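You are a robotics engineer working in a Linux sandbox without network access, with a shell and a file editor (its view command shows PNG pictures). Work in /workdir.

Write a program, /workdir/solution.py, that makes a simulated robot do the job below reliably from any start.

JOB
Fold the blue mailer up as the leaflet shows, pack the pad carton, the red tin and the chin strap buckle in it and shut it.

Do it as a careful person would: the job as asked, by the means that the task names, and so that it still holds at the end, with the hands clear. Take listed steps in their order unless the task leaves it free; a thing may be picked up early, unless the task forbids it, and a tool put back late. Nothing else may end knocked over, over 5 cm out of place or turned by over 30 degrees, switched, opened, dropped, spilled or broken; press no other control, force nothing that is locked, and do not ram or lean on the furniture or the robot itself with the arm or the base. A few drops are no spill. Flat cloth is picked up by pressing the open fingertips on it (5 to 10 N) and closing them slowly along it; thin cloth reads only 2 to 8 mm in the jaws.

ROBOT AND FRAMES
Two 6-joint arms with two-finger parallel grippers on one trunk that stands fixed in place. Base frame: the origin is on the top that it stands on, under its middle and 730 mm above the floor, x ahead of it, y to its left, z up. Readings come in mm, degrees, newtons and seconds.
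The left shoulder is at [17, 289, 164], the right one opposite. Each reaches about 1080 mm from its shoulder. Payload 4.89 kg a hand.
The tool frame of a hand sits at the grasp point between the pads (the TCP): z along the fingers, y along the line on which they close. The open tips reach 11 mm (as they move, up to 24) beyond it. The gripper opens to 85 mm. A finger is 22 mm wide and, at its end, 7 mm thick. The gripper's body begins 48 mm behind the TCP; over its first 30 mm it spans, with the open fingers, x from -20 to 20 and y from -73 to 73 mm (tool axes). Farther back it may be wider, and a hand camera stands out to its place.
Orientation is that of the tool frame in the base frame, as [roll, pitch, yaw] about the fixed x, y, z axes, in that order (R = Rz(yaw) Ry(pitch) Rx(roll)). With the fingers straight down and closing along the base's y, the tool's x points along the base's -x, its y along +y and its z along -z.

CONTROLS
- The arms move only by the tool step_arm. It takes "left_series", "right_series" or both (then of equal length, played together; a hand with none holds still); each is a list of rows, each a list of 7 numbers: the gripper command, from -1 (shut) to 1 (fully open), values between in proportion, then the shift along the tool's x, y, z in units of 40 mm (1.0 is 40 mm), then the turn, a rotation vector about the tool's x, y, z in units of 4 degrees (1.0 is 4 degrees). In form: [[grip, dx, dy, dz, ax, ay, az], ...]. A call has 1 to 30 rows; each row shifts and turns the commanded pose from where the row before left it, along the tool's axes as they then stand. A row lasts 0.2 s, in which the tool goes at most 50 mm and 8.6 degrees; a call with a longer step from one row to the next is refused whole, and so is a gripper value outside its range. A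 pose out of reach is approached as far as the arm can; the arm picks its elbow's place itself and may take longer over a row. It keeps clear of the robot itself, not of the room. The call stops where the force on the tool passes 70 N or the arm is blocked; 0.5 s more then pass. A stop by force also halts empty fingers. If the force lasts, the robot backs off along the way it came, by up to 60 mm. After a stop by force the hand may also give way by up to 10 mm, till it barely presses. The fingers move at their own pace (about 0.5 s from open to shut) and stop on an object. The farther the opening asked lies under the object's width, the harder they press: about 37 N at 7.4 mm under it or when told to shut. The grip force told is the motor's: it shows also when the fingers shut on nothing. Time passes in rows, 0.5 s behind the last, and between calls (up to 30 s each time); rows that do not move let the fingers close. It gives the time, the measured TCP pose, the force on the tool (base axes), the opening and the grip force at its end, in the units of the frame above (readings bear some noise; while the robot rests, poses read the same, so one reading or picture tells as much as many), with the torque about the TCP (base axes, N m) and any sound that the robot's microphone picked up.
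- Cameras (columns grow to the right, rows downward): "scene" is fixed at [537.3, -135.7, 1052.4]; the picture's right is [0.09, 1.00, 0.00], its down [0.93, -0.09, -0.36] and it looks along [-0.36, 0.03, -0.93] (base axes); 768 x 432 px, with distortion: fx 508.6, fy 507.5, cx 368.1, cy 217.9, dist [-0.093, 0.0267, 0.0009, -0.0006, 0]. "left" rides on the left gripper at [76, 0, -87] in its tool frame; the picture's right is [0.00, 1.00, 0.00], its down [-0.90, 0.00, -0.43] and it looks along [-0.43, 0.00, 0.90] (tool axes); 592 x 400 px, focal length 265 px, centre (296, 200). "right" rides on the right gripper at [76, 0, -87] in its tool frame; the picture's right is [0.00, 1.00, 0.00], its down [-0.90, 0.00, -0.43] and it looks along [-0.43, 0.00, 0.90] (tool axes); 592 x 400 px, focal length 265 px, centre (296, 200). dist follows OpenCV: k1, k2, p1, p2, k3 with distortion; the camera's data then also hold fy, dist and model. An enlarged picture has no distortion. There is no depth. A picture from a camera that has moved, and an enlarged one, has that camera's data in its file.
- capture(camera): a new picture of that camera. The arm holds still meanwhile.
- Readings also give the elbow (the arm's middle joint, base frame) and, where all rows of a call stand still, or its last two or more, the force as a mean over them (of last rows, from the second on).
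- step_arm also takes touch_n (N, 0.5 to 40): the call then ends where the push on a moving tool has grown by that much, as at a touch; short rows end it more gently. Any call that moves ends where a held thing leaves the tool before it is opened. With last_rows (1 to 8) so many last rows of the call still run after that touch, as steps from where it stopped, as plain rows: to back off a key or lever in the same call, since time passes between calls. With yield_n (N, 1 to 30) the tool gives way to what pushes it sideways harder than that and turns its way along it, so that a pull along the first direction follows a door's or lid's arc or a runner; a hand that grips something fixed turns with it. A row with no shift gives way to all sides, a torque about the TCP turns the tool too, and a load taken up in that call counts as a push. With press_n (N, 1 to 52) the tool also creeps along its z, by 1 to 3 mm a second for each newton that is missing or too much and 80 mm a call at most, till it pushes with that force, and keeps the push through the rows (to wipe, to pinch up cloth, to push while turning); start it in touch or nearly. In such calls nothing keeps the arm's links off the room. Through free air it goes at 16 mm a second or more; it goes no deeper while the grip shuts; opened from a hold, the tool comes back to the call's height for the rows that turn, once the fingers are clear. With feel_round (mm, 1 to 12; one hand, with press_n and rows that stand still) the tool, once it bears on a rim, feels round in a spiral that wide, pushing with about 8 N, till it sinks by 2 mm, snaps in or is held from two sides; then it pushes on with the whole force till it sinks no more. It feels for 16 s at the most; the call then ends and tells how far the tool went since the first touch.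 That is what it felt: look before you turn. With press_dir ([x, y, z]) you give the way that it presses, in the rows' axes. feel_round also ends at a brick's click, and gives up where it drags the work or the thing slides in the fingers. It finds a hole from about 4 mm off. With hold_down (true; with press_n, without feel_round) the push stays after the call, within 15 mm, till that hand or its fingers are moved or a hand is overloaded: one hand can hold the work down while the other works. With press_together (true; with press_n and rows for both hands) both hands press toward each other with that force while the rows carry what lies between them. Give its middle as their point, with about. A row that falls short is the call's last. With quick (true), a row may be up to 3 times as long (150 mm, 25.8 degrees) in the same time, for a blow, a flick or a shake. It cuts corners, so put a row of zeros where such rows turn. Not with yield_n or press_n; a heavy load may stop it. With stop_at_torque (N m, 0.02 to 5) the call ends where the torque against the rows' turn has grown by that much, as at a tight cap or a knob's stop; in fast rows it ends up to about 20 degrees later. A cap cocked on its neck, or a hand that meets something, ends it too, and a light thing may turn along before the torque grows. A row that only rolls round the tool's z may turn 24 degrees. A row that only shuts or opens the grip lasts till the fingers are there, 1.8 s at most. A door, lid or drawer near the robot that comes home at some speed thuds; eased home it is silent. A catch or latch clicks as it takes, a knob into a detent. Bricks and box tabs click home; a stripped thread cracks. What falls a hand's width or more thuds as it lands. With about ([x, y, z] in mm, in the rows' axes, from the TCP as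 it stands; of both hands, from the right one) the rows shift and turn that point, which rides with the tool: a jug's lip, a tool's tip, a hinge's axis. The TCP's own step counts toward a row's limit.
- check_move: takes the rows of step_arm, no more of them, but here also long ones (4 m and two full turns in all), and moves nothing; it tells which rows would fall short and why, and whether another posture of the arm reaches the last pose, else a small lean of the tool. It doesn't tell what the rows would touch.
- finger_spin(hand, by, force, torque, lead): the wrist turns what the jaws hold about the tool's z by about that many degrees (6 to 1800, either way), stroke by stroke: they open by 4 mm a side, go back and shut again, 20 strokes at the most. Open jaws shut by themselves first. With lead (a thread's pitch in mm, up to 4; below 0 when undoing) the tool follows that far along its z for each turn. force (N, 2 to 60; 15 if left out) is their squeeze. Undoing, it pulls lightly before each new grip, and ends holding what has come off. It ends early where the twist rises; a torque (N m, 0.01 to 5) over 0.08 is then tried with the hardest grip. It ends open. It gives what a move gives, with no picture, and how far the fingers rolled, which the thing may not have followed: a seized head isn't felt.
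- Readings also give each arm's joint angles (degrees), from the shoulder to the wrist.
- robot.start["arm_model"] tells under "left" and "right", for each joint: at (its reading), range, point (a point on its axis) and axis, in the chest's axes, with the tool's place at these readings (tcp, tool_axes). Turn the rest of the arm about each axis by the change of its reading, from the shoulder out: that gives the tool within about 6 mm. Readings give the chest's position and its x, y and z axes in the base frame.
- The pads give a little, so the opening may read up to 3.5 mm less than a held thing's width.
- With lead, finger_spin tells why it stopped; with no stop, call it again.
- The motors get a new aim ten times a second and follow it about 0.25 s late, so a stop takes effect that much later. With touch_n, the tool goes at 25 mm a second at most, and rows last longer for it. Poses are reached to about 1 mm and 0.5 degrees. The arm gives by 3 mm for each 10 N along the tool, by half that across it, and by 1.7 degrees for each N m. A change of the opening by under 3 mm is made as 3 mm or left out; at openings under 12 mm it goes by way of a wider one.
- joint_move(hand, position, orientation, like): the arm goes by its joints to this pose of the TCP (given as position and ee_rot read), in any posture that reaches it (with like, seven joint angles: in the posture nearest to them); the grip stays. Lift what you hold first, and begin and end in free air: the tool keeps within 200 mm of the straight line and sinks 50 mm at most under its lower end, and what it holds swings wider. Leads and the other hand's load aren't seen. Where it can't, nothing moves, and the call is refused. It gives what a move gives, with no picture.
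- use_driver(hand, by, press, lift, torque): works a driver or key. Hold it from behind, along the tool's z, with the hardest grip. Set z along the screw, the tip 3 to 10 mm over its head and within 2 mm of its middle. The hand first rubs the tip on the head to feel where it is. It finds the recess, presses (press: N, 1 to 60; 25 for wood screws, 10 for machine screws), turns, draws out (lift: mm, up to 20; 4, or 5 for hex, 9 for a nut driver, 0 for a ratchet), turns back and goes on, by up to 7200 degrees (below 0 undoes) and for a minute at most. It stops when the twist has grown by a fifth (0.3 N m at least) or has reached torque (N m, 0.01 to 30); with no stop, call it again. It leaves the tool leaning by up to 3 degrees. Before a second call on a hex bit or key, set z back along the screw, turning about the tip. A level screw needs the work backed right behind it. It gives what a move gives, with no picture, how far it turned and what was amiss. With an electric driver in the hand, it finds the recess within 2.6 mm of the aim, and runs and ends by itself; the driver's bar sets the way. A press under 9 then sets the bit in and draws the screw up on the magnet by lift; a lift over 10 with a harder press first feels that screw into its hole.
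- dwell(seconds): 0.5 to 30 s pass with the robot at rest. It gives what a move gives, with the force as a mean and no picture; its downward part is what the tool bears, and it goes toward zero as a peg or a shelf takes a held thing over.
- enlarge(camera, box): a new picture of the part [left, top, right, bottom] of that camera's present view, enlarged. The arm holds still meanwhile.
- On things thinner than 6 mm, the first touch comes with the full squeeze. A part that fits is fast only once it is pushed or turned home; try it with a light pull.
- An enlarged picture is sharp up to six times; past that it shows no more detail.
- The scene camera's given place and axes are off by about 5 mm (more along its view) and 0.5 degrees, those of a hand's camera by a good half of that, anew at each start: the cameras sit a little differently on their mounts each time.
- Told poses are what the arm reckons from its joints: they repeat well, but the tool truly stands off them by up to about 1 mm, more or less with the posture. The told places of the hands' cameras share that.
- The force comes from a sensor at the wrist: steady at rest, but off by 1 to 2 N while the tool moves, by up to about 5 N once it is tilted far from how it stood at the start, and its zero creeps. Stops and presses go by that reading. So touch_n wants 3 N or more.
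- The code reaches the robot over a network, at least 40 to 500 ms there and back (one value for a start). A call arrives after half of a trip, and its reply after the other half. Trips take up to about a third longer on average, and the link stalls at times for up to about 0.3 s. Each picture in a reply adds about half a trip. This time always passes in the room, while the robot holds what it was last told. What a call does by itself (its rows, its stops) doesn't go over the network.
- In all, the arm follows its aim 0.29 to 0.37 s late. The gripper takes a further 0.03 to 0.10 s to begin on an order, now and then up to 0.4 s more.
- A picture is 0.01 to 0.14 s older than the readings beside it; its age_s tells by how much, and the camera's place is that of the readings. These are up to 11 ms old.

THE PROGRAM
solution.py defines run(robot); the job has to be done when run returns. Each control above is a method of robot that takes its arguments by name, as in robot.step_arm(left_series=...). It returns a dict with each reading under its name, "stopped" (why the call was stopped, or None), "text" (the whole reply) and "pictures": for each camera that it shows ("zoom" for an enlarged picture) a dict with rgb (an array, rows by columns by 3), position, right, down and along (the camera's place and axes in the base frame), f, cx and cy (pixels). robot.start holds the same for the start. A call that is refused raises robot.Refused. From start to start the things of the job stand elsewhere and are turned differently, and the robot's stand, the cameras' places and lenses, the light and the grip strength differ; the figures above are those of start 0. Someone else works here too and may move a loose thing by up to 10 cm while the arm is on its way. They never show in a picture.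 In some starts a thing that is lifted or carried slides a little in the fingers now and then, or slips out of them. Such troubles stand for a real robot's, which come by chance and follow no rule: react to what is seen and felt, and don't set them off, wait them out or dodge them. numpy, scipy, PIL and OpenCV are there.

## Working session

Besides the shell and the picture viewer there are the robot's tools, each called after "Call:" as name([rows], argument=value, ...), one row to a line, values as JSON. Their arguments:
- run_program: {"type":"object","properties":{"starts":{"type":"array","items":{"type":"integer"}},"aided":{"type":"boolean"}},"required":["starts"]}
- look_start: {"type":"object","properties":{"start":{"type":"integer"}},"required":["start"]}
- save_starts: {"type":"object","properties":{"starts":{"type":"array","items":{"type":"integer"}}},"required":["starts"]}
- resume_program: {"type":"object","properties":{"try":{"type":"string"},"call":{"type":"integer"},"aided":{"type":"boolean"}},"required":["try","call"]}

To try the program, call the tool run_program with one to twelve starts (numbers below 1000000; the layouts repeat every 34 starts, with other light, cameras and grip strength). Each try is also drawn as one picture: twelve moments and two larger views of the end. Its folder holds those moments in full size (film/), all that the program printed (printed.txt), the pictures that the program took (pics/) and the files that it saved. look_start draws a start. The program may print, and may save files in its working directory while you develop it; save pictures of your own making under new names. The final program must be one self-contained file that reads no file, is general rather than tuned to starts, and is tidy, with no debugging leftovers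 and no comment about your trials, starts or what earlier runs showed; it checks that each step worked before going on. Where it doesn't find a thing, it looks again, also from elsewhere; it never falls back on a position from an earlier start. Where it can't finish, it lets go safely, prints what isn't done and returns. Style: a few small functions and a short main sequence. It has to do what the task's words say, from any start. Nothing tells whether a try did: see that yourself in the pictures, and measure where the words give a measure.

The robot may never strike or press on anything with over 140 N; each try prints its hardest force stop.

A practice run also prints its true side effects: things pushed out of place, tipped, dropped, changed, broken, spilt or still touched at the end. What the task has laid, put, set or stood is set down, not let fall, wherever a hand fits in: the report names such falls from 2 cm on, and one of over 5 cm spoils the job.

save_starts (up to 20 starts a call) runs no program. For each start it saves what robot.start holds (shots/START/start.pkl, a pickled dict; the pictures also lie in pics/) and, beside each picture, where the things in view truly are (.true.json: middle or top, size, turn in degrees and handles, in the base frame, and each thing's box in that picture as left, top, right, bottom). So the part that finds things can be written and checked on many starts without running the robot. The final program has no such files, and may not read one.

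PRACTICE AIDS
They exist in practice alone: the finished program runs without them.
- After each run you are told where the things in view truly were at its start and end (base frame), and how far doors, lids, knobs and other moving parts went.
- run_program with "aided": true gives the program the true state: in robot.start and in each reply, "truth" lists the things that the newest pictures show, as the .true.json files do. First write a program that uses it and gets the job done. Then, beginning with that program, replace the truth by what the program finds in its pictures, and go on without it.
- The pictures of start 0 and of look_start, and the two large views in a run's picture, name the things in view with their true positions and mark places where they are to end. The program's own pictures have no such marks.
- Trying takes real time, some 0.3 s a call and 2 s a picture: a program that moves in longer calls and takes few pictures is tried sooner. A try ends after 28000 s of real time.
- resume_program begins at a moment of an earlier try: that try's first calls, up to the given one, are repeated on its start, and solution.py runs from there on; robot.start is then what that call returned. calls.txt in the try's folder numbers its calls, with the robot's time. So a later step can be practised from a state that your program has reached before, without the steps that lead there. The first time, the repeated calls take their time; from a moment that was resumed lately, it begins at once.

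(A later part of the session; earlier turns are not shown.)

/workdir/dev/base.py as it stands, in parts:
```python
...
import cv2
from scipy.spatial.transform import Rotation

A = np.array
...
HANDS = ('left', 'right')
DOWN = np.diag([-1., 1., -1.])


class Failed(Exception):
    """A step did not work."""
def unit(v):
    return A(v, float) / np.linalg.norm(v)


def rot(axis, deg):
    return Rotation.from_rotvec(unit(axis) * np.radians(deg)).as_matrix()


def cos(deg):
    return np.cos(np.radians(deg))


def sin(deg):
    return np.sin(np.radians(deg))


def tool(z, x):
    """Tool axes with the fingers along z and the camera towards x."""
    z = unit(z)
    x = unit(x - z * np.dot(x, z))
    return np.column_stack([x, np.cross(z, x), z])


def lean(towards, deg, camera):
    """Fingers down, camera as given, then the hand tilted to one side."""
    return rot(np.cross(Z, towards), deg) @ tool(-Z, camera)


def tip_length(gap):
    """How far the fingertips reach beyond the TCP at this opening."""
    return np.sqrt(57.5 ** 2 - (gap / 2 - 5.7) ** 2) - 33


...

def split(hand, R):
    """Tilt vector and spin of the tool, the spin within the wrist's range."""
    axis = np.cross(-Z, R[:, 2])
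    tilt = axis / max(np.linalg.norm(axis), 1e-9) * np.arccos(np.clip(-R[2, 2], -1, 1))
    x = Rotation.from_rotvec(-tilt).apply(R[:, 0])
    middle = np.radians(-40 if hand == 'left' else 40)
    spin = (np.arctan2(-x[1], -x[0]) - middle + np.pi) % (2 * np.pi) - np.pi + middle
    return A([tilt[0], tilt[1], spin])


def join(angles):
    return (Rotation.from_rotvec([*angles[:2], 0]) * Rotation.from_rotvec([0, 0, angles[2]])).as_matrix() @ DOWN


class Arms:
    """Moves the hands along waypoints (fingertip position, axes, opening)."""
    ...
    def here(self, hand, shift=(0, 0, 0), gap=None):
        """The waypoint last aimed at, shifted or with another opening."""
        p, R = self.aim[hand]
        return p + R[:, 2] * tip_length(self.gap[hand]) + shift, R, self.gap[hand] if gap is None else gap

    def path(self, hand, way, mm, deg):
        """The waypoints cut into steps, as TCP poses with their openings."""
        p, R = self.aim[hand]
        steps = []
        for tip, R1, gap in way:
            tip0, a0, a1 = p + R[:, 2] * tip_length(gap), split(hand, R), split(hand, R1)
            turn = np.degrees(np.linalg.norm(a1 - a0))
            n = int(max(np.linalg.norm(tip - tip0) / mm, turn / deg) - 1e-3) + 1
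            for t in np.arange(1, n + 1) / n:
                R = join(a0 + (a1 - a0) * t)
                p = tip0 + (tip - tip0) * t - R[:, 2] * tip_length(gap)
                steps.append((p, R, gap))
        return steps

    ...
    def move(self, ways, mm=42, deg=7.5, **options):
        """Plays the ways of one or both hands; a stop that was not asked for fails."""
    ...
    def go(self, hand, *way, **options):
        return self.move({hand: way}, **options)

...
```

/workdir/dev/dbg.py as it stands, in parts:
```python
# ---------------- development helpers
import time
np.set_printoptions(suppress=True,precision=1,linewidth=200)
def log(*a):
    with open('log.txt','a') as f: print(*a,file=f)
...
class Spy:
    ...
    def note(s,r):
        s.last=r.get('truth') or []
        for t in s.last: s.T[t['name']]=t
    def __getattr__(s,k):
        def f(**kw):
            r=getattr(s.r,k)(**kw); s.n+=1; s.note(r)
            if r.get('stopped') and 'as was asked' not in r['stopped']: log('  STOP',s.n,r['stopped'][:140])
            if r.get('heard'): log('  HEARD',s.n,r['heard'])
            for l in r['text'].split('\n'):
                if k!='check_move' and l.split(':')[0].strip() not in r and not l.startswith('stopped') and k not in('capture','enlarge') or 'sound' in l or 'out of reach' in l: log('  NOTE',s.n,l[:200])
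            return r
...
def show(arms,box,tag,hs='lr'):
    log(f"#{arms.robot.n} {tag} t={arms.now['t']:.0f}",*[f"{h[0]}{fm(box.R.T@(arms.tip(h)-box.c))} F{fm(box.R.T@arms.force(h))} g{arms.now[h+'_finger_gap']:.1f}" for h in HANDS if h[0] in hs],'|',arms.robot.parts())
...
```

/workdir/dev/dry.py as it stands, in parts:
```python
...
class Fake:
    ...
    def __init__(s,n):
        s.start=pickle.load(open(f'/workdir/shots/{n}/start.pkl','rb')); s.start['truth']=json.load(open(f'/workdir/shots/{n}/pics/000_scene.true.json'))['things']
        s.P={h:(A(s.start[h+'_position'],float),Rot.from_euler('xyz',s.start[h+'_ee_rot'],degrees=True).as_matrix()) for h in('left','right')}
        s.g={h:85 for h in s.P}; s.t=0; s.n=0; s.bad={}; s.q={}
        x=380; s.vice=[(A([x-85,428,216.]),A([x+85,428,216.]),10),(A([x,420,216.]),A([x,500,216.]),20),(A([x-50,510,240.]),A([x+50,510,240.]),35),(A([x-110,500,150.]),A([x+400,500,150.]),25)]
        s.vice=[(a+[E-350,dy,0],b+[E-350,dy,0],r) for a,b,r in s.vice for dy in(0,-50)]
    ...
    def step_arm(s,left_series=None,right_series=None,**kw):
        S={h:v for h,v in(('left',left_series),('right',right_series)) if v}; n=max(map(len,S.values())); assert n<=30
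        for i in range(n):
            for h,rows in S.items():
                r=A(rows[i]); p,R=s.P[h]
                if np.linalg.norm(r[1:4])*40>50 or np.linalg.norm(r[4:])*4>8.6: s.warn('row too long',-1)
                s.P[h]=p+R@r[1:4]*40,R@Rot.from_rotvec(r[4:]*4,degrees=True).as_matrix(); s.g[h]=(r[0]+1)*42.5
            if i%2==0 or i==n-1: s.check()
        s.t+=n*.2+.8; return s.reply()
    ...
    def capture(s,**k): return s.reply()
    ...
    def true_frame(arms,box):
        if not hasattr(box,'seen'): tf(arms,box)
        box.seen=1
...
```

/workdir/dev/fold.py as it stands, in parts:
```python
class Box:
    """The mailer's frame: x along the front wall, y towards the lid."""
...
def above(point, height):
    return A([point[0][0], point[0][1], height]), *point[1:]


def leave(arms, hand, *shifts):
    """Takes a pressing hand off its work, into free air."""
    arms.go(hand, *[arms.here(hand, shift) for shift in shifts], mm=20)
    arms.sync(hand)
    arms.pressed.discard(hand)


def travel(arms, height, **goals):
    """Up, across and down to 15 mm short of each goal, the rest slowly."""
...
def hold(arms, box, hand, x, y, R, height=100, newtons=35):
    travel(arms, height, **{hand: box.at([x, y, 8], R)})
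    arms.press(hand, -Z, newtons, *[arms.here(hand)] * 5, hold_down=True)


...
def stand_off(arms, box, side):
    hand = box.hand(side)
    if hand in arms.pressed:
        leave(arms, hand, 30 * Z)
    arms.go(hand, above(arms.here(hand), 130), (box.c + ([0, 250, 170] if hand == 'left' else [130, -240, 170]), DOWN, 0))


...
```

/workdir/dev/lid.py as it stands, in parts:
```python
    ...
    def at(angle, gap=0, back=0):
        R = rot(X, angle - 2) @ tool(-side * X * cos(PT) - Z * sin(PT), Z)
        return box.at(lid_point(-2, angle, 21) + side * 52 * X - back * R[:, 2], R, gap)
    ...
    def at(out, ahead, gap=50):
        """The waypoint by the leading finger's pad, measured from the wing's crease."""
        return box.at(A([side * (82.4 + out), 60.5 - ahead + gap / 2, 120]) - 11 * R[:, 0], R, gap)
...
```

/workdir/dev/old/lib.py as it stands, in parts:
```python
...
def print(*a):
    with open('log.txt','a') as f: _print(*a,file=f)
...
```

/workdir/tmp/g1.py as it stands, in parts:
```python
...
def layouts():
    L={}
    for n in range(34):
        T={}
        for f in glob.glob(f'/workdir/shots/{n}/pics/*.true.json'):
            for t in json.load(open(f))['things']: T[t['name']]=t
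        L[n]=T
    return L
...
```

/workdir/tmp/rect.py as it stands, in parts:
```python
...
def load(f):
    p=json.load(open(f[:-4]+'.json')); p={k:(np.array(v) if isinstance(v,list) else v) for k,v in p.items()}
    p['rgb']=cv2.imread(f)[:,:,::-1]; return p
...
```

View /workdir/tmp/a.png

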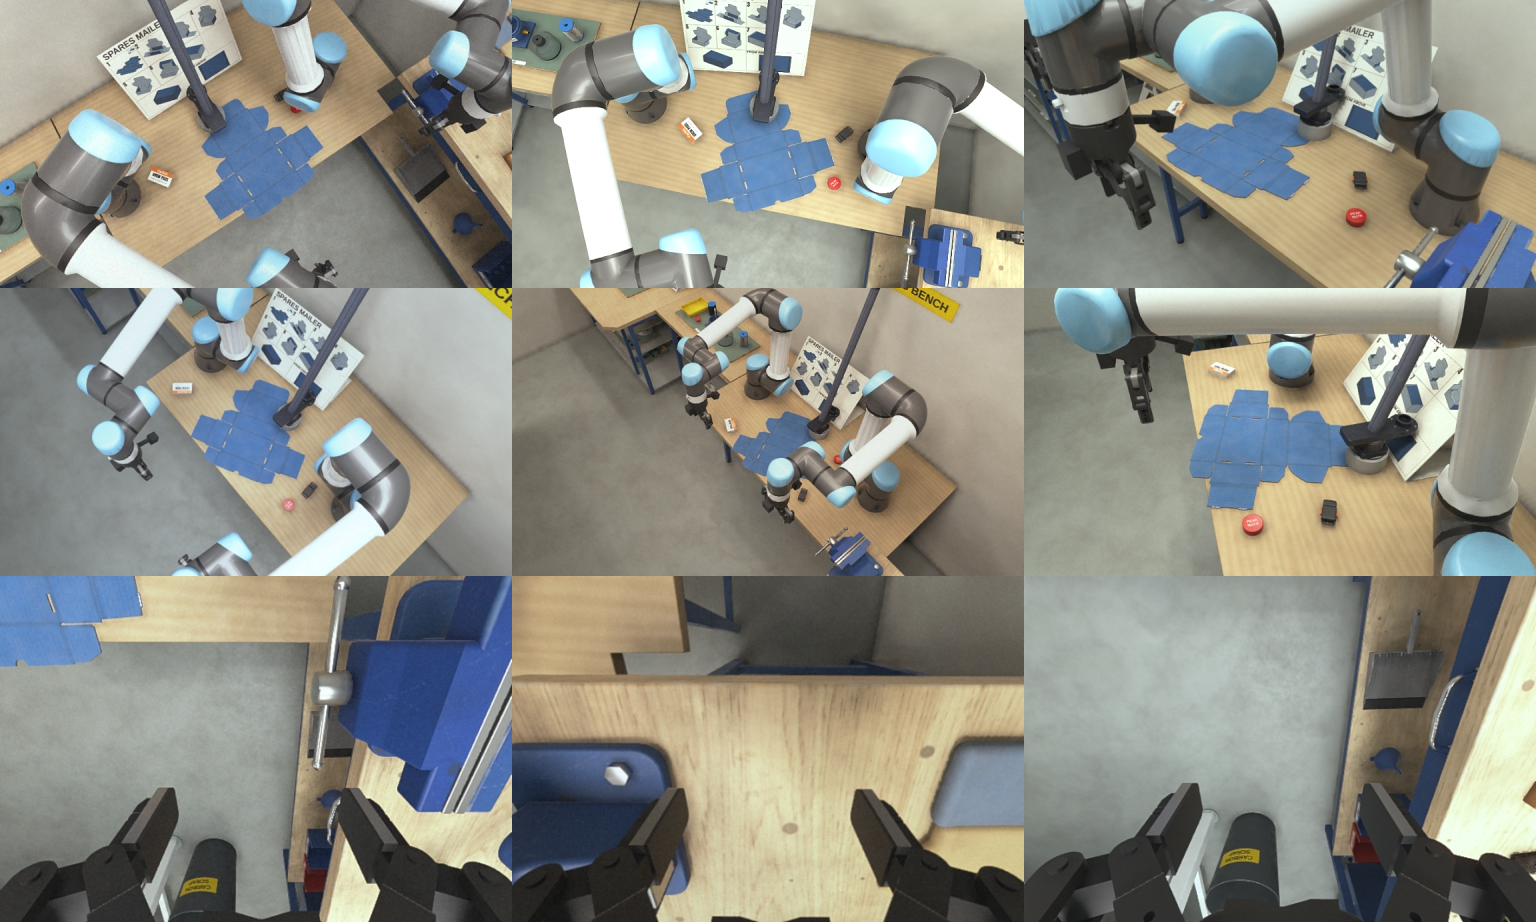

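```bash
cd /workdir; python3 - <<'E'
import re
s=open('dev/base.py').read()
s=s.replace('''from scipy.spatial.transform import Rotation
''','''from scipy.optimize import least_squares
from scipy.spatial.distance import cdist
from scipy.spatial.transform import Rotation
''')
s=s.replace('''DOWN = np.diag([-1., 1., -1.])
''','''DOWN = np.diag([-1., 1., -1.])
SIGN = {'left': 1, 'right': -1}
SHOULDER = {hand: A([60., 420 * sign, 164]) for hand, sign in SIGN.items()}
''')
s=s.replace('''def split(hand, R):''','''def bearing(hand, tip, R):
    """The direction of the arm's plane, in degrees."""
    x, y, _ = tip - 260 * R[:, 2] - SHOULDER[hand]
    return np.degrees(np.arctan2(y, x) + SIGN[hand] * np.arcsin(min(134 / np.hypot(x, y), 1)))


def wrap(angle, middle=0):
    return (angle - middle + 180) % 360 - 180 + middle


def split(hand, tip, R):''')
s=s.replace('''    middle = np.radians(-40 if hand == 'left' else 40)
    spin = (np.arctan2(-x[1], -x[0]) - middle + np.pi) % (2 * np.pi) - np.pi + middle
    return A([tilt[0], tilt[1], spin])
''','''    spin = wrap(np.degrees(np.arctan2(-x[1], -x[0])), bearing(hand, tip, R))
    return A([tilt[0], tilt[1], np.radians(spin)])
''')
s=s.replace('''            tip0, a0, a1 = p + R[:, 2] * tip_length(gap), split(hand, R), split(hand, R1)
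''','''            tip0 = p + R[:, 2] * tip_length(gap)
            a0, a1 = split(hand, tip0, R), split(hand, tip, R1)
''')
open('dev/base.py','w').write(s)
E
cat > dev/model.py <<'E'


def blank():
    """The flat mailer's panels as name: (parent, outline); an outline's last side is its crease."""
    both = lambda half: half + [(-u, v) for u, v in half[::-1]]
    panels = {'base': (None, both([(93.3, -56.5), (93.3, 56.5)])),
              'front': ('base', both([(-90, -56.5), (-90, -119)])),
              'back': ('base', both([(90, 56.5), (90, 118.7)])),
              'lid': ('back', both([(82.4, 118.7), (82.4, 229.5)])),
              'tuck': ('lid', both([(78, 229.5), (78, 264), (75, 275), (67, 283), (56, 286)]))}
    ear = [(90, 60), (143, 60), (143, 99.5), (118, 114.5), (90, 116)]
    wing = [(82.4 + p, 118.7 + s) for p, s in ((0, 3), (15, 8), (30, 19), (42, 33), (54, 50), (54, 84.5), (0, 103.5))]
    for side in (-1, 1):
        half = {'front ear': ('front', [(u, -v) for u, v in ear[::-1]]), 'back ear': ('back', ear), 'wing': ('lid', wing),
                'outer': ('base', [(93.3, -58), (156.3, -58), (156.3, 58), (93.3, 58)]),
                'ridge': (('outer', side), [(156.3, -54), (163.2, -54), (163.2, 54), (156.3, 54)]),
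                'inner': (('ridge', side), [(163.2, -54), (225, -51), (225, 51), (163.2, 54)])}
        panels.update({(name, side): (parent, [(side * u, v) for u, v in outline[::side]]) for name, (parent, outline) in half.items()})
    return {name: (parent, A([(u, v, 1.5) for u, v in outline])) for name, (parent, outline) in panels.items()}


PANELS = blank()


def frames(centre, yaw, angles):
    """Each panel's turn and shift from the flat blank's frame to the base frame."""
    out = {}
    for name, (parent, outline) in PANELS.items():
        if parent is None:
            out[name] = rot(Z, yaw), A([centre[0], centre[1], 0.])
        else:
            R, t = out[parent]
            turn = rot(outline[-1] - outline[0], -angles.get(name, 0))
            out[name] = R @ turn, t + R @ (outline[0] - turn @ outline[0])
    return out


def outlines(centre, yaw, angles):
    return [PANELS[name][1] @ R.T + t for name, (R, t) in frames(centre, yaw, angles).items()]
E
cat > dev/items.py <<'E'


class Item:
    def __init__(self, name, length, width, round=False):
        self.name, self.length, self.width, self.round = name, length, width, round
        self.c, self.yaw, self.packed = None, 0, False

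    def hand(self):
        return HANDS[int(self.c[1] < -60)]

    def outline(self, centre, yaw):
        corners = [(cos(a), sin(a)) for a in range(0, 360, 20)] if self.round else [(1, 1), (-1, 1), (-1, -1), (1, -1)]
        return A([(u * self.length / 2, v * self.width / 2, 0) for u, v in corners]) @ rot(Z, yaw).T + [*centre[:2], 0]


def grip(pose, gap=0):
    """The waypoint for a pose: x, y, height of the item's foot, the camera's heading, the hand's lean that way."""
    x, y, z, heading, tilt = pose
    way = rot(Z, heading) @ X
    return A([x, y, z + 4.5 + 11 * sin(abs(tilt))]), lean(way, tilt, way), gap


def swing(hand, *poses):
    """The poses on a way that curves round the arm's own foot."""
    x0, y0, _ = SHOULDER[hand]
    def polar(x, y, z, heading, tilt):
        angle = np.degrees(np.arctan2(y - y0, x - x0))
        return angle, np.hypot(x - x0, y - y0), z, wrap(heading - angle, -150 * SIGN[hand]), tilt
    steps = [polar(*poses[0])]
    for pose in poses[1:]:
        n = 2 + int(np.max(np.abs(np.subtract(polar(*pose), steps[-1])) / [8, 40, 40, 14, 14]))
        steps += list(np.linspace(steps[-1], polar(*pose), n)[1:])
    return [A([x0 + r * cos(a), y0 + r * sin(a), z, a + turn, tilt]) for a, r, z, turn, tilt in steps]


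def balls(*rods):
    """Centres and radii of balls strung along rods (end, end, radius)."""
    return np.vstack([np.column_stack([np.linspace(a, b, 9), [radius] * 9]) for a, b, radius in rods])


def apart(a, b):
    return (cdist(a[:, :3], b[:, :3]) - a[:, 3:] - b[:, 3]).min()


def slack(hand, pose, edge):
    """How far (mm) the arm in this pose keeps from itself, its joints' ends, the pole and the vice beside the table."""
    tip, R, _ = grip(pose)
    sign, shoulder, wrist = SIGN[hand], SHOULDER[hand], tip - 260 * R[:, 2]
    ahead = rot(Z, bearing(hand, tip, R)) @ X
    across = np.cross(ahead, Z) * sign
    link = unit(np.cross(across, R[:, 2])) * sign
    out, up = (wrist - 100 * link - shoulder) @ np.column_stack([ahead, Z])
    bend = np.degrees(np.arccos(np.clip((out ** 2 + up ** 2 - 425 ** 2 - 392 ** 2) / (2 * 425 * 392), -1, 1)))
    rise = np.degrees(np.arctan2(out, up) - np.arctan2(392 * sin(bend), 425 + 392 * cos(bend)))
    elbow = shoulder + 425 * (ahead * sin(rise) + Z * cos(rise))
    roll = np.degrees(np.arctan2(R[:, 1] @ link, -R[:, 0] @ link))
    on = lambda x, y, z: tip + R @ A([x, y, z])
    near = balls((shoulder - 150 * Z, shoulder, 66), (shoulder, shoulder + 150 * across, 62),
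                 (shoulder + 138 * across, elbow + 138 * across, 52))
    far = balls((wrist - 100 * link - 162 * across, wrist - 100 * link - 70 * across, 42), (wrist - 20 * link, wrist + 40 * link, 42),
                (wrist, on(0, 0, -123), 42), (on(0, -50, -86), on(0, 50, -86), 22), (on(0, -25, -12), on(0, 25, -12), 14),
                (on(40, 0, -138), on(78, 0, -110), 24), (on(-48, 0, -148), on(-48, 0, -128), 20))
    room = balls((0 * Z, 70 * Z, 60), (0 * Z, 400 * Z, 25), ([edge - 55, 378, 216], [edge + 115, 378, 216], 10),
                 ([edge - 20, 460, 230], [edge + 80, 460, 230], 50), ([-100, -170, 100], [-100, 170, 100], 10))
    return min(apart(near, far[9:]) - 8, apart(far, room), 5 * (162 - bend), 5 * (bend - 15), 3 * (170 - abs(roll)))


def gate(hand, edge):
    """The pose beside the folding place by which a hand leaves for its side of the table and returns."""
    return A([edge - 110, 80, 130, 198, 15] if hand == 'left' else [edge - 57, -210, 130, 198, 15])


def backed(pose, mm):
    tip, R, _ = grip(pose)
    return pose - [*(R[:, 2] * mm), 0, 0]


def holds(item):
    """Poses and widths by which to take an item, the best first. Only the first kind fits into the box."""
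    turns = range(0, 360, 20) if item.round else (0, 180, 90, 270)
    found = [(A([*item.c, 0, item.yaw + turn, tilt]), item.length if turn % 180 else item.width)
             for tilt in (15, 25, 35, -35, -45) for turn in turns]
    return sorted(found, key=lambda hold: abs(hold[0][4]) + 40 * (hold[1] > item.width))


def finger_room(pose, width, others):
    """How far the open fingers keep from other items."""
    tip, R, _ = grip(pose)
    fingers = [tip + side * R[:, 1] * (width / 2 + 12) + along * rot(Z, pose[3]) @ X for side in (-1, 1) for along in (-11, 0, 20)]
    gaps = [-cv2.pointPolygonTest(o.outline(o.c, o.yaw)[:, :2].astype('f4'), tuple(f[:2]), True) for o in others for f in fingers]
    return 2 * min(gaps, default=99)


def free_floor(shapes):
    """Gives a function that tells how far a place on the table lies from these outlines."""
    free = np.ones((300, 200), np.uint8)
    for shape in shapes:
        cv2.fillPoly(free, [np.round((shape[:, :2] + [300, 750]) / 5).astype(np.int32)], 0)
    far = cv2.distanceTransform(free, cv2.DIST_L2, 5) * 5
    return lambda x, y: far[int(np.clip(y / 5 + 150.5, 0, 299)), int(np.clip(x / 5 + 60.5, 0, 199))]


def best(options, rating, enough=12):
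    """The first option that is rated well enough, or else the best one."""
    rated = []
    for option in options:
        rated.append((rating(option), len(rated), option))
        if rated[-1][0] >= enough:
            break
    return max(rated)[::2]


def way_slack(hand, edge, *poses):
    return min(slack(hand, pose, edge) for pose in swing(hand, *poses))


def choose_hold(item, others, edge):
    hand = item.hand()
    def rating(hold):
        pose, width = hold
        ends = min(finger_room(pose, width, others), slack(hand, pose, edge), slack(hand, pose + [0, 0, 25, 0, 0], edge))
        return ends if ends < 0 else min(ends, way_slack(hand, edge, gate(hand, edge), backed(pose, 90)))
    return best(holds(item), rating)


def choose_rest(item, pose, width, others, shapes, edge):
    """Where to set a held item down: off the outlines given, and so that it can be taken for packing from there."""
    hand, lifted = item.hand(), A([0, 0, 25, 0, 0])
    far = free_floor(shapes)
    places = [(x, y) for x in np.arange(edge - 55, 20, -20) for y in np.arange(140, 461, 20) * SIGN[hand]
              if far(x, y) > item.length / 2 + 25 and np.hypot(*(SHOULDER[hand][:2] - (x, y))) > 190
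              and all(np.hypot(*(o.c - (x, y))) > 95 for o in others)]
    options = [A([*place, 0, pose[3] + turn, pose[4]]) for place in places for turn in range(-120, 121, 30)]
    options.sort(key=lambda to: np.hypot(*(to - pose)[:2]) + abs(to[3] - pose[3]) / 2)
    def rating(to):
        turns = range(0, 360, 60) if item.round else (0, 180) if width == item.width else (90, 270)
        ends = min(slack(hand, to, edge), max(slack(hand, A([*to[:3], to[3] + turn, 15]), edge) for turn in turns) - 8)
        return ends - 50 if ends < 12 else min(ends, way_slack(hand, edge, pose + lifted, to + lifted),
                                               way_slack(hand, edge, backed(to, 90), gate(hand, edge)))
    return best(options, rating, 8)
E
cat > tmp/g3.py <<'E'
import sys,time; sys.path[:0]=['/workdir/dev','/workdir/tmp']
from g1 import layouts
exec(''.join(open(f'/workdir/dev/{f}.py').read() for f in('base','model','items')))
np.set_printoptions(suppress=True,precision=0)
rng=np.random.default_rng(0)
E400={2,4,8,10,13,14,16,19,23,25,28,32,33}
for n,T in layouts().items():
    edge=400 if n in E400 else 350
    m=T['blue mailer']; c0=A(m['centre'][:2]); c1=A([edge-80,-60])
    shapes=[s for t in np.linspace(0,1,6) for s in outlines(c0+t*(c1-c0),m['yaw'],{})]+[s for y in np.arange(m['yaw'],-73,-5) for s in outlines(c1,y,{'front':85})]
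    far=free_floor(shapes)
    I=[]
    for k,sz in(('pad carton',(80,48)),('red tin',(44,44,True)),('chin strap buckle',(67,37))):
        if k in T: i=Item(k,*sz); i.c=A(T[k]['centre'][:2]); i.yaw=T[k]['yaw']; I.append(i)
    s=f'{n:2d}'; t0=time.time()
    for i in I:
        O=[o for o in I if o is not i]
        r,(pose,w)=choose_hold(i,O,edge); way=min(far(*p[:2]) for p in i.outline(i.c,i.yaw))<12
        s+=f" | {'W' if way else ' '} r{r:3.0f} t{pose[4]:3.0f} w{w}"
        if way or pose[4]!=15 or w!=i.width:
            r,to=choose_rest(i,pose,w,O,shapes,edge); s+=f' >{r:3.0f} {to[:2]} {to[3]-pose[3]:4.0f}'
            i.c=to[:2]; i.yaw+=to[3]-pose[3]
            r,(pose,w)=choose_hold(i,O,edge); s+=f' r{r:3.0f} t{pose[4]:3.0f} w{w}'
    print(s,f'{time.time()-t0:.1f}s')
E
python3 tmp/g3.py
```

```text
 0 |   r 23 t-45 w48 > 17 [ 255. -440.]   30 r 20 t 15 w48 | W r 27 t 15 w44 > 29 [255. 280.]   30 r 20 t 15 w44 |   r 19 t-35 w37 > 19 [ 35. 200.]    0 r 27 t 15 w37 0.2s
 1 |   r  8 t 25 w48 >  8 [ 255. -360.]  -90 r 32 t 15 w48 |   r 17 t 25 w44 > 15 [215. 300.]    0 r 12 t 15 w44 |   r -4 t 25 w37 >-10 [ 55. 220.]  -60 r 23 t 15 w37 0.5s
 2 | W r 24 t 15 w48 > 16 [ 285. -360.]    0 r 24 t 15 w48 |   r 19 t 15 w44 |   r 30 t 25 w37 > 18 [ 85. 220.]    0 r 31 t 15 w37 0.1s
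 3 |   r 19 t 15 w48 | W r 34 t 15 w44 > 24 [ 75. 220.]    0 r 32 t 15 w44 |   r 28 t 15 w67 >-40 [275. 320.]  -60 r 13 t 15 w37 0.4s
 4 |   r 24 t 15 w48 |   r 17 t 15 w44 |   r 19 t 25 w37 >-43 [265. 440.]  120 r-24 t 15 w37 0.3s
 5 | W r 13 t 15 w80 > 18 [ 295. -360.]  -30 r 21 t 15 w48 | W r 23 t 15 w44 > 16 [ 35. 200.]  -30 r 19 t 15 w44 0.1s
 6 | W r 33 t-45 w48 > 24 [ 255. -360.]    0 r 32 t 15 w48 |   r 20 t 25 w44 > 17 [255. 340.]   30 r 25 t 15 w44 |   r 27 t 25 w37 >-76 [275. 460.]    0 r -6 t-45 w37 0.3s
 7 |   r 17 t 25 w80 > 20 [ 275. -360.]  -30 r 26 t 15 w48 |   r 13 t 15 w44 | W r 21 t 15 w37 > 20 [295. 300.]   30 r 28 t 15 w37 0.1s
 8 | W r 24 t 15 w48 > 28 [ 285. -340.]    0 r 51 t 15 w48 |   r 17 t 25 w44 > 16 [225. 320.]    0 r 14 t 15 w44 | W r 20 t 15 w37 > 13 [ 65. 200.]  -30 r 21 t 15 w37 0.2s
 9 |   r 54 t 15 w48 | W r 28 t 15 w44 > 15 [275. 280.]  -60 r 15 t 15 w44 | W r 16 t 15 w37 > 21 [ 55. 220.]   60 r 21 t 15 w37 0.2s
10 |   r 58 t-35 w48 > 22 [ 245. -360.]   30 r 30 t 15 w48 |   r 36 t-35 w37 > 20 [165. 260.]  -60 r 28 t 15 w37 0.1s
11 |   r 30 t 35 w80 > 13 [ 235. -340.]   30 r 29 t 15 w48 | W r 23 t 15 w44 > 16 [255. 280.]   30 r 20 t 15 w44 |   r 23 t-35 w37 > 14 [ 55. 220.]  -30 r 18 t 15 w37 0.2s
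12 | W r 17 t 15 w48 > 17 [ 255. -360.]    0 r 25 t 15 w48 |   r 12 t 15 w44 |   r  6 t-35 w67 >-62 [295. 340.]   30 r 32 t 25 w67 0.4s
13 |   r 22 t 25 w48 > 20 [ 265. -400.]    0 r 28 t 15 w48 |   r 15 t 15 w44 |   r 13 t 25 w37 > 14 [105. 220.]   30 r 26 t 15 w37 0.1s
14 |   r 13 t 35 w48 > 21 [ 245. -360.]  -90 r 29 t 15 w48 |   r 34 t 15 w44 |   r 32 t 15 w37 0.1s
15 |   r 73 t-35 w48 > 19 [ 295. -420.]  -30 r 27 t 15 w48 |   r 15 t 15 w44 | W r 22 t 15 w37 >-23 [295. 300.]  -90 r 25 t 15 w37 0.7s
16 |   r 17 t-45 w48 > 12 [ 265. -380.]  -30 r 19 t 15 w48 | W r 31 t 15 w44 > 15 [205. 260.]    0 r 15 t 15 w44 | W r 38 t 15 w37 > 17 [ 25. 140.]  -30 r 25 t 15 w37 0.2s
17 | W r 73 t-35 w48 > 29 [ 255. -360.]    0 r 37 t 15 w48 |   r 18 t 15 w67 >-43 [ 35. 220.]  -60 r 15 t 15 w37 0.5s
18 |   r 23 t 15 w48 | W r 15 t 15 w44 >  8 [215. 280.]  -90 r 12 t 15 w44 |   r 25 t 25 w37 > 21 [295. 340.]   30 r 21 t 25 w37 0.3s
19 |   r 13 t-45 w48 > 14 [ 245. -360.]  -60 r 22 t 15 w48 |   r 14 t 15 w37 0.0s
20 |   r 30 t 35 w48 > 19 [ 255. -360.]  -30 r 27 t 15 w48 |   r 13 t 15 w44 | W r 13 t 15 w37 > 16 [ 55. 220.]    0 r 17 t 15 w37 0.1s
21 |   r 28 t 15 w80 > 14 [ 295. -440.]    0 r 22 t 15 w48 | W r 49 t 15 w44 > 16 [215. 280.]    0 r 24 t 15 w44 |   r 16 t 25 w37 > 21 [295. 340.]   30 r 21 t 25 w37 0.2s
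22 |   r 33 t-35 w48 > 24 [ 255. -380.]   60 r 32 t 15 w48 | W r 25 t 15 w44 > 15 [ 35. 220.]  -60 r 15 t 15 w44 |   r 40 t 25 w67 > 17 [255. 300.]  -30 r 24 t 15 w37 1.2s
23 |   r 71 t 15 w48 | W r 50 t 15 w44 > 14 [125. 220.]    0 r 14 t 15 w44 | W r 16 t 15 w37 > 30 [ 45. 160.]  -60 r 38 t 15 w37 1.1s
24 |   r 25 t 15 w48 | W r 33 t 15 w44 > 23 [275. 280.]    0 r 31 t 15 w44 | W r 99 t 15 w37 > 25 [ 55. 220.]    0 r 25 t 15 w37 0.1s
25 | W r 78 t 15 w48 > 52 [ 325. -360.]    0 r 60 t 15 w48 |   r 35 t 15 w44 | W r 45 t 15 w37 > 17 [305. 300.]   30 r 25 t 15 w37 0.1s
26 | W r 35 t-45 w48 > 28 [ 255. -360.]    0 r 36 t 15 w48 |   r 14 t 15 w44 | W r 17 t 15 w37 > 20 [295. 300.]   30 r 28 t 15 w37 0.1s
27 |   r 20 t 25 w48 > 18 [ 295. -460.]    0 r 26 t 15 w48 | W r 13 t 15 w44 > 13 [255. 280.]   60 r 13 t 15 w44 | W r 70 t-35 w37 >-38 [ 55. 220.]  -90 r 19 t 15 w37 0.4s
28 | W r 30 t 25 w48 > 13 [ 245. -360.]  -60 r 21 t 15 w48 |   r 12 t 15 w44 |   r 28 t 25 w37 > 24 [205. 280.]    0 r 32 t 15 w37 0.1s
29 |   r 26 t 25 w48 > 22 [ 255. -360.]  -60 r 30 t 15 w48 | W r 22 t 15 w44 > 22 [215. 300.]   30 r 23 t 15 w44 |   r 32 t 25 w37 >-44 [295. 360.]   30 r  6 t 25 w37 0.3s
30 |   r 17 t 15 w48 | W r 27 t 15 w44 > 18 [ 35. 200.] -120 r 26 t 15 w44 |   r 37 t 15 w37 0.4s
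31 |   r 73 t-35 w48 > 17 [ 275. -460.]  -30 r 25 t 15 w48 | W r 26 t 15 w44 > 20 [295. 280.]   60 r 28 t 15 w44 | W r 28 t 15 w37 > 18 [ 55. 220.]    0 r 19 t 15 w37 0.1s
32 |   r 34 t 25 w48 > 15 [ 245. -360.]    0 r 23 t 15 w48 | W r 46 t 15 w44 > 20 [125. 220.]    0 r 20 t 15 w44 |   r 50 t-35 w67 > 16 [ 25. 200.]   30 r 22 t 15 w67 0.2s
33 |   r 46 t-35 w48 > 31 [ 265. -380.]   60 r 39 t 15 w48 | W r 13 t 15 w44 > 18 [ 85. 200.]   30 r 18 t 15 w44 |   r 14 t 15 w37 0.1s
```

```bash
cd /workdir; python3 - <<'E'
s=open('dev/items.py').read()
s=s.replace('''        rated.append((rating(option), len(rated), option))''','''        rated.append((rating(option), -len(rated), option))''')
old=s[s.index("    def rating(to):"):]
new='''    def rating(to):
        turns = range(0, 360, 60) if item.round else (0, 180) if width == item.width else (90, 270)
        if slack(hand, to, edge) < 8:
            return -99
        handy = max(slack(hand, A([*to[:3], to[3] + turn, 15]), edge) for turn in turns) > 18
        return min(7 + handy, way_slack(hand, edge, pose + lifted, to + lifted), way_slack(hand, edge, backed(to, 90), gate(hand, edge)))
    return best(options, rating, 8)


def follow(arms, hand, gap, *poses, **options):
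    return arms.go(hand, *[grip(pose, gap) for pose in swing(hand, *poses)], **options)


def take(arms, box, item, others):
    """Goes to an item, looks at it again from close by and grips it; gives the hold's pose and width."""
    for _ in range(4):
        hand, door = item.hand(), gate(item.hand(), box.edge)
        rating, (pose, width) = choose_hold(item, others, box.edge)
        gap, was = min(width + 24, 85), (item.c, item.yaw)
        travel(arms, 190, **{hand: grip(door + [0, 0, 45, 0, 0], gap)})
        follow(arms, hand, gap, door + [0, 0, 45, 0, 0], backed(pose, 90), backed(pose, 90))
        seen = spot(arms, hand, item)
        shift, turn = item.c - was[0], 0 if item.round else wrap(2 * (item.yaw - was[1])) / 2
        log(item.name, 'hold', round(rating), pose, width, seen, shift, turn)
        if seen and np.hypot(*shift) < 12 and abs(turn) < 10:
            pose = pose + [*shift, 0, turn, 0]
            arms.go(hand, grip(backed(pose, 70), gap), grip(backed(pose, 32), gap), mm=20)
            blocked = arms.go(hand, grip(pose, gap), mm=5, touch_n=6)
            show(arms,box,'down',hand[0])
            if not blocked:
                arms.go(hand, *[grip(pose, width - 9)] * 3)
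                show(arms,box,f"gripped {arms.now[hand+'_finger_force']}",hand[0])
                if abs(arms.now[hand + '_finger_gap'] - width + 1) < 4:
                    return pose, width
                arms.go(hand, *[grip(pose, gap)] * 2)
        follow(arms, hand, gap, backed(pose, 90), door + [0, 0, 45, 0, 0])
        if not seen:
            search(arms, box, item)
    raise Failed(f'could not grip the {item.name}')


def set_down(arms, hand, pose, width, play):
    """Lowers the held item till it touches, opens by so much and draws back."""
    arms.go(hand, grip(pose + [0, 0, 12, 0, 0], width - 9), mm=15)
    arms.go(hand, grip(pose - [0, 0, 4, 0, 0], width - 9), mm=2, touch_n=5)
    gap = min(width + play, 85)
    arms.go(hand, *[arms.here(hand, Z * .5, gap)] * 3)
    arms.go(hand, *[grip(backed(pose, mm), gap) for mm in (30, 90, 90)], mm=20)


def shift(arms, box, item, hold, others, shapes):
    hand, (pose, width), lifted = item.hand(), hold, A([0, 0, 24, 0, 0])
    rating, to = choose_rest(item, pose, width, others, shapes, box.edge)
    follow(arms, hand, width - 9, pose, pose + lifted, to + lifted, mm=30)
    show(arms,box,f'carried {rating:.0f} {to}',hand[0])
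    set_down(arms, hand, to, width, 20)
    item.c, item.yaw = to[:2], item.yaw + to[3] - pose[3]
    want=item.c,item.yaw
    spot(arms, hand, item); log('  landed',item.c-want[0],wrap(2*(item.yaw-want[1]))/2)
    follow(arms, hand, arms.gap[hand], backed(to, 90), gate(hand, box.edge) + [0, 0, 45, 0, 0])
'''
s=s.replace(old,new)
open('dev/items.py','w').write(s)
s=open('dev/dbg.py').read()
s=s.replace('''            if r.get('stopped') and''','''            if k in('capture','enlarge') and s.last:
                with open('truth.txt','a') as fh: print(json.dumps([s.n,s.last]),file=fh)
            if r.get('stopped') and''').replace('import time','import time,json')
s=s.replace('''        for t in s.last: s.T[t['name']]=t''','''        for t in s.last:
            o=s.T.get(t['name'])
            if o and not t['name'].startswith('blue mailer ') and np.linalg.norm(A(o['centre'])-t['centre'])>6: log('  MOVED',s.n,t['name'],o['centre'],o.get('yaw'),'->',t['centre'],t.get('yaw'),t.get('tilt'))
            s.T[t['name']]=t''')
open('dev/dbg.py','w').write(s)
E
cat > dev/see.py <<'E'


def picture(arms, hand):
    return dict(arms.robot.capture(camera=hand)['pictures'][hand], hand=hand)


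def survey_poses(hand):
    sign = SIGN[hand]
    return [A([x, sign * y - 40, z, sign * heading, tilt]) for x, y, z, heading, tilt in
            ((290, 190, 300, -90, 15), (310, 60, 180, 180, 0), (260, 60, 250, 90, 0), (400, 200, 330, 0, 20))]


def survey(arms):
    """Pictures of the whole table from both hands, each from several sides."""
    arms.move({hand: [above(arms.here(hand), 380), (A([430, SIGN[hand] * 250 - 40, 380]), DOWN, 85)] for hand in HANDS})
    views = []
    for hand in HANDS:
        for pose in survey_poses(hand):
            arms.go(hand, grip(pose, 85), grip(pose, 85))
            views.append(picture(arms, hand))
    return views
E
cat > dev/b.sh <<'E'
#!/bin/bash
cd /workdir/dev; cat base.py model.py see.py items.py fold.py lid.py dbg.py $1.py > /workdir/solution.py; python3 -m py_compile /workdir/solution.py
E
cat > dev/e8.py <<'E'
def tell(arms,item):
    t=arms.robot.T.get(item.name)
    if t: item.c,item.yaw=A(t['centre'][:2]),t['yaw']
    return bool(t)
def spot(arms,hand,item):
    picture(arms,hand); return tell(arms,item)
def search(arms,box,item): pass
def run(robot):
    robot=Spy(robot); arms=Arms(robot); box=Box((0,0),90)
    survey(arms); true_frame(arms,box)
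    v=robot.T.get('vice screw bar'); box.edge=v['centre'][0]-30 if v else 350
    items=[Item('pad carton',80,48),Item('red tin',44,44,True),Item('chin strap buckle',67,37)]
    items=[i for i in items if tell(arms,i)]; log('items',len(items),box.edge)
    c0=box.c[:2]; c1=A([box.edge-80,-60])
    shapes=[s for t in np.linspace(0,1,6) for s in outlines(c0+t*(c1-c0),box.yaw,{})]+[s for y in np.arange(box.yaw,-73,-5) for s in outlines(c1,y,{'front':85})]
    try:
        for i in items:
            O=[o for o in items if o is not i]
            shift(arms,box,i,take(arms,box,i,O),O,shapes)
        for h in HANDS: stand_off(arms,box,1 if box.hand(1)==h else -1)
        arms.go('left',box.at([90,-30,240],tool(-Z,-Y),85),box.at([90,-30,240],tool(-Z,-Y),85)); picture(arms,'left'); true_frame(arms,box)
        hold(arms,box,'left',35,15,lean(.4*Y+X,18,X),newtons=20); show(arms,box,'held')
        arms.go('right',box.at([-90,-30,240],tool(-Z,-Y),85),box.at([-90,-30,240],tool(-Z,-Y),85)); picture(arms,'right')
        leave(arms,'left',40*Z)
    except Failed as e: log('FAILED',e)
    log('real',time.time()-robot.t0,arms.now['t'])
E
dev/b.sh e8; python3 - <<'E'
s=open('/workdir/dev/dry.py').read()
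s=s.replace("""s.start['truth']=json.load(open(f'/workdir/shots/{n}/pics/000_scene.true.json'))['things']""","""s.start['truth']=[t for c in('left','right','scene') for t in json.load(open(f'/workdir/shots/{n}/pics/000_{c}.true.json'))['things']]""")
s=s.replace("""s.g[h]=(r[0]+1)*42.5""","""s.g[h]=(r[0]+1)*42.5; s.g[h]+=8*(round(s.g[h]) in(39,35,28,71,58))""")
open('/workdir/dev/dry.py','w').write(s)
E
python3 dev/dry.py 0 1 4 7 12 2>&1 | cut -c1-170; tail -22 tmp/log.txt | cut -c1-150
```

```text
start 0 t 135 calls 70
   right q6 1 run:824>take:378>travel:464
   right back 23 run:828
   left self (2, 1) 21 run:824>shift:414>set_down:405
   left q3 4 run:824>shift:414>set_down:405
start 1 t 149 calls 71
   right q6 1 run:815>survey:222
   right back 51 run:824>take:379>follow:369
   left self (2, 1) 22 run:824>shift:414>set_down:405
   left vice (6, 3) 17 run:824>take:379>follow:369
   left vice (5, 3) -1 run:824>take:386
   left vice (9, 1) -3 run:824>take:385
   left q3 4 run:824>shift:414>set_down:405
   left back 25 run:825>stand_off:486
start 4 t 142 calls 70
   left vice (7, 5) -8 run:815>survey:218
   right q6 1 run:815>survey:222
   left self (2, 1) 24 run:824>shift:414>set_down:405
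   left q3 4 run:824>shift:414>set_down:405
   left vice (5, 1) 3 run:824>shift:412>follow:369
   left vice (9, 1) -5 run:824>shift:414>set_down:406
   left back 16 run:825>stand_off:486
start 7 t 140 calls 71
   right q6 1 run:815>survey:222
   right back 45 run:824>take:379>follow:369
   right q3 4 run:824>take:386
   right self (2, 1) 28 run:824>take:386
   left self (2, 1) 25 run:824>take:386
   left q3 4 run:824>take:386
   left vice (3, 1) 22 run:824>take:386
   left back -9 run:825>stand_off:486
start 12 t 149 calls 70
   right q6 1 run:815>survey:222
   right back 51 run:824>take:378>travel:464
   left self (2, 1) 25 run:824>take:386
   left q3 4 run:824>take:386
   left vice (8, 1) 25 run:824>shift:412>follow:369
   left back -5 run:825>stand_off:486
  NOTE 52 
#52 down t=107 l[291.4 41.0 10.8] F[0.0 0.0 0.0] g85.0 |  
  NOTE 53 
#53 gripped 0 t=108 l[290.9 42.1 12.4] F[0.0 0.0 0.0] g66.0 |  
  NOTE 54 
#54 carried 7 [275. 360.   0.  81. -35.] t=112 l[238.8 -200.4 36.4] F[0.0 0.0 0.0] g66.0 |  
  NOTE 55 
  NOTE 56 
  NOTE 57 
  NOTE 58 
  landed [-238.  -68.] -30.0
  NOTE 60 
  NOTE 61 
  NOTE 62 
  NOTE 63 
  NOTE 65 
  NOTE 66 
  NOTE 67 
#67 held t=141 l[35.0 15.0 8.0] F[0.0 0.0 0.0] g0.0 r[-272.9 -2.1 170.0] F[0.0 0.0 0.0] g0.0 |  
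  NOTE 68 
  NOTE 70 
real 2.557856798171997 148.80000000000007
```

```bash
cd /workdir; python3 - <<'E'
s=open('dev/items.py').read()
s=s.replace('''    return min(apart(near, far[9:]) - 8, apart(far, room), 5 * (162 - bend), 5 * (bend - 15), 3 * (170 - abs(roll)))''','''    behind = min(elbow[0], (elbow + 150 * across)[0]) - 85 - (edge - 700)
    return min(apart(near, far[9:]) - 8, apart(far, room), behind, 5 * (162 - bend), 5 * (bend - 15), 3 * (170 - abs(roll)))''')
s=s.replace("its joints' ends, the pole and the vice beside the table.","its joints' ends, the pole, the wall and the vice.")
open('dev/items.py','w').write(s)
s=open('dev/see.py').read()
s=s.replace('(400, 200, 330, 0, 20)','(400, 220, 330, 15, 20)')
open('dev/see.py','w').write(s)
s=open('dev/fold.py').read()
s=s.replace('''(box.c + ([0, 250, 170] if hand == 'left' else [130, -240, 170]), DOWN, 0))''','''(A([340, 190, 170] if hand == 'left' else [400, -300, 170]), DOWN, 0))''')
open('dev/fold.py','w').write(s)
s=open('dev/dbg.py').read()
s=s.replace("if k!='check_move' and l.split","if l and k!='check_move' and l.split")
open('dev/dbg.py','w').write(s)
E
dev/b.sh e8; python3 dev/dry.py 1 7 12 5 19 31 2>&1 | cut -c1-170 | grep -v "q3\|self"
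```

```text
start 1 t 148 calls 71
   right back 51 run:825>take:380>follow:370
   left vice (6, 3) 17 run:825>take:380>follow:370
   left vice (5, 3) -1 run:825>take:387
   left vice (9, 1) -3 run:825>take:386
start 7 t 138 calls 71
   right back 45 run:825>take:380>follow:370
   left vice (3, 1) 22 run:825>take:387
start 12 t 147 calls 70
   right back 51 run:825>take:379>travel:465
   left vice (8, 1) 25 run:825>shift:413>follow:370
start 5 t 130 calls 59
   right back 53 run:825>take:380>follow:370
   left back 31 run:825>shift:419>follow:370
start 19 t 116 calls 56
start 31 t 136 calls 70
   right back 51 run:825>take:379>travel:465
```

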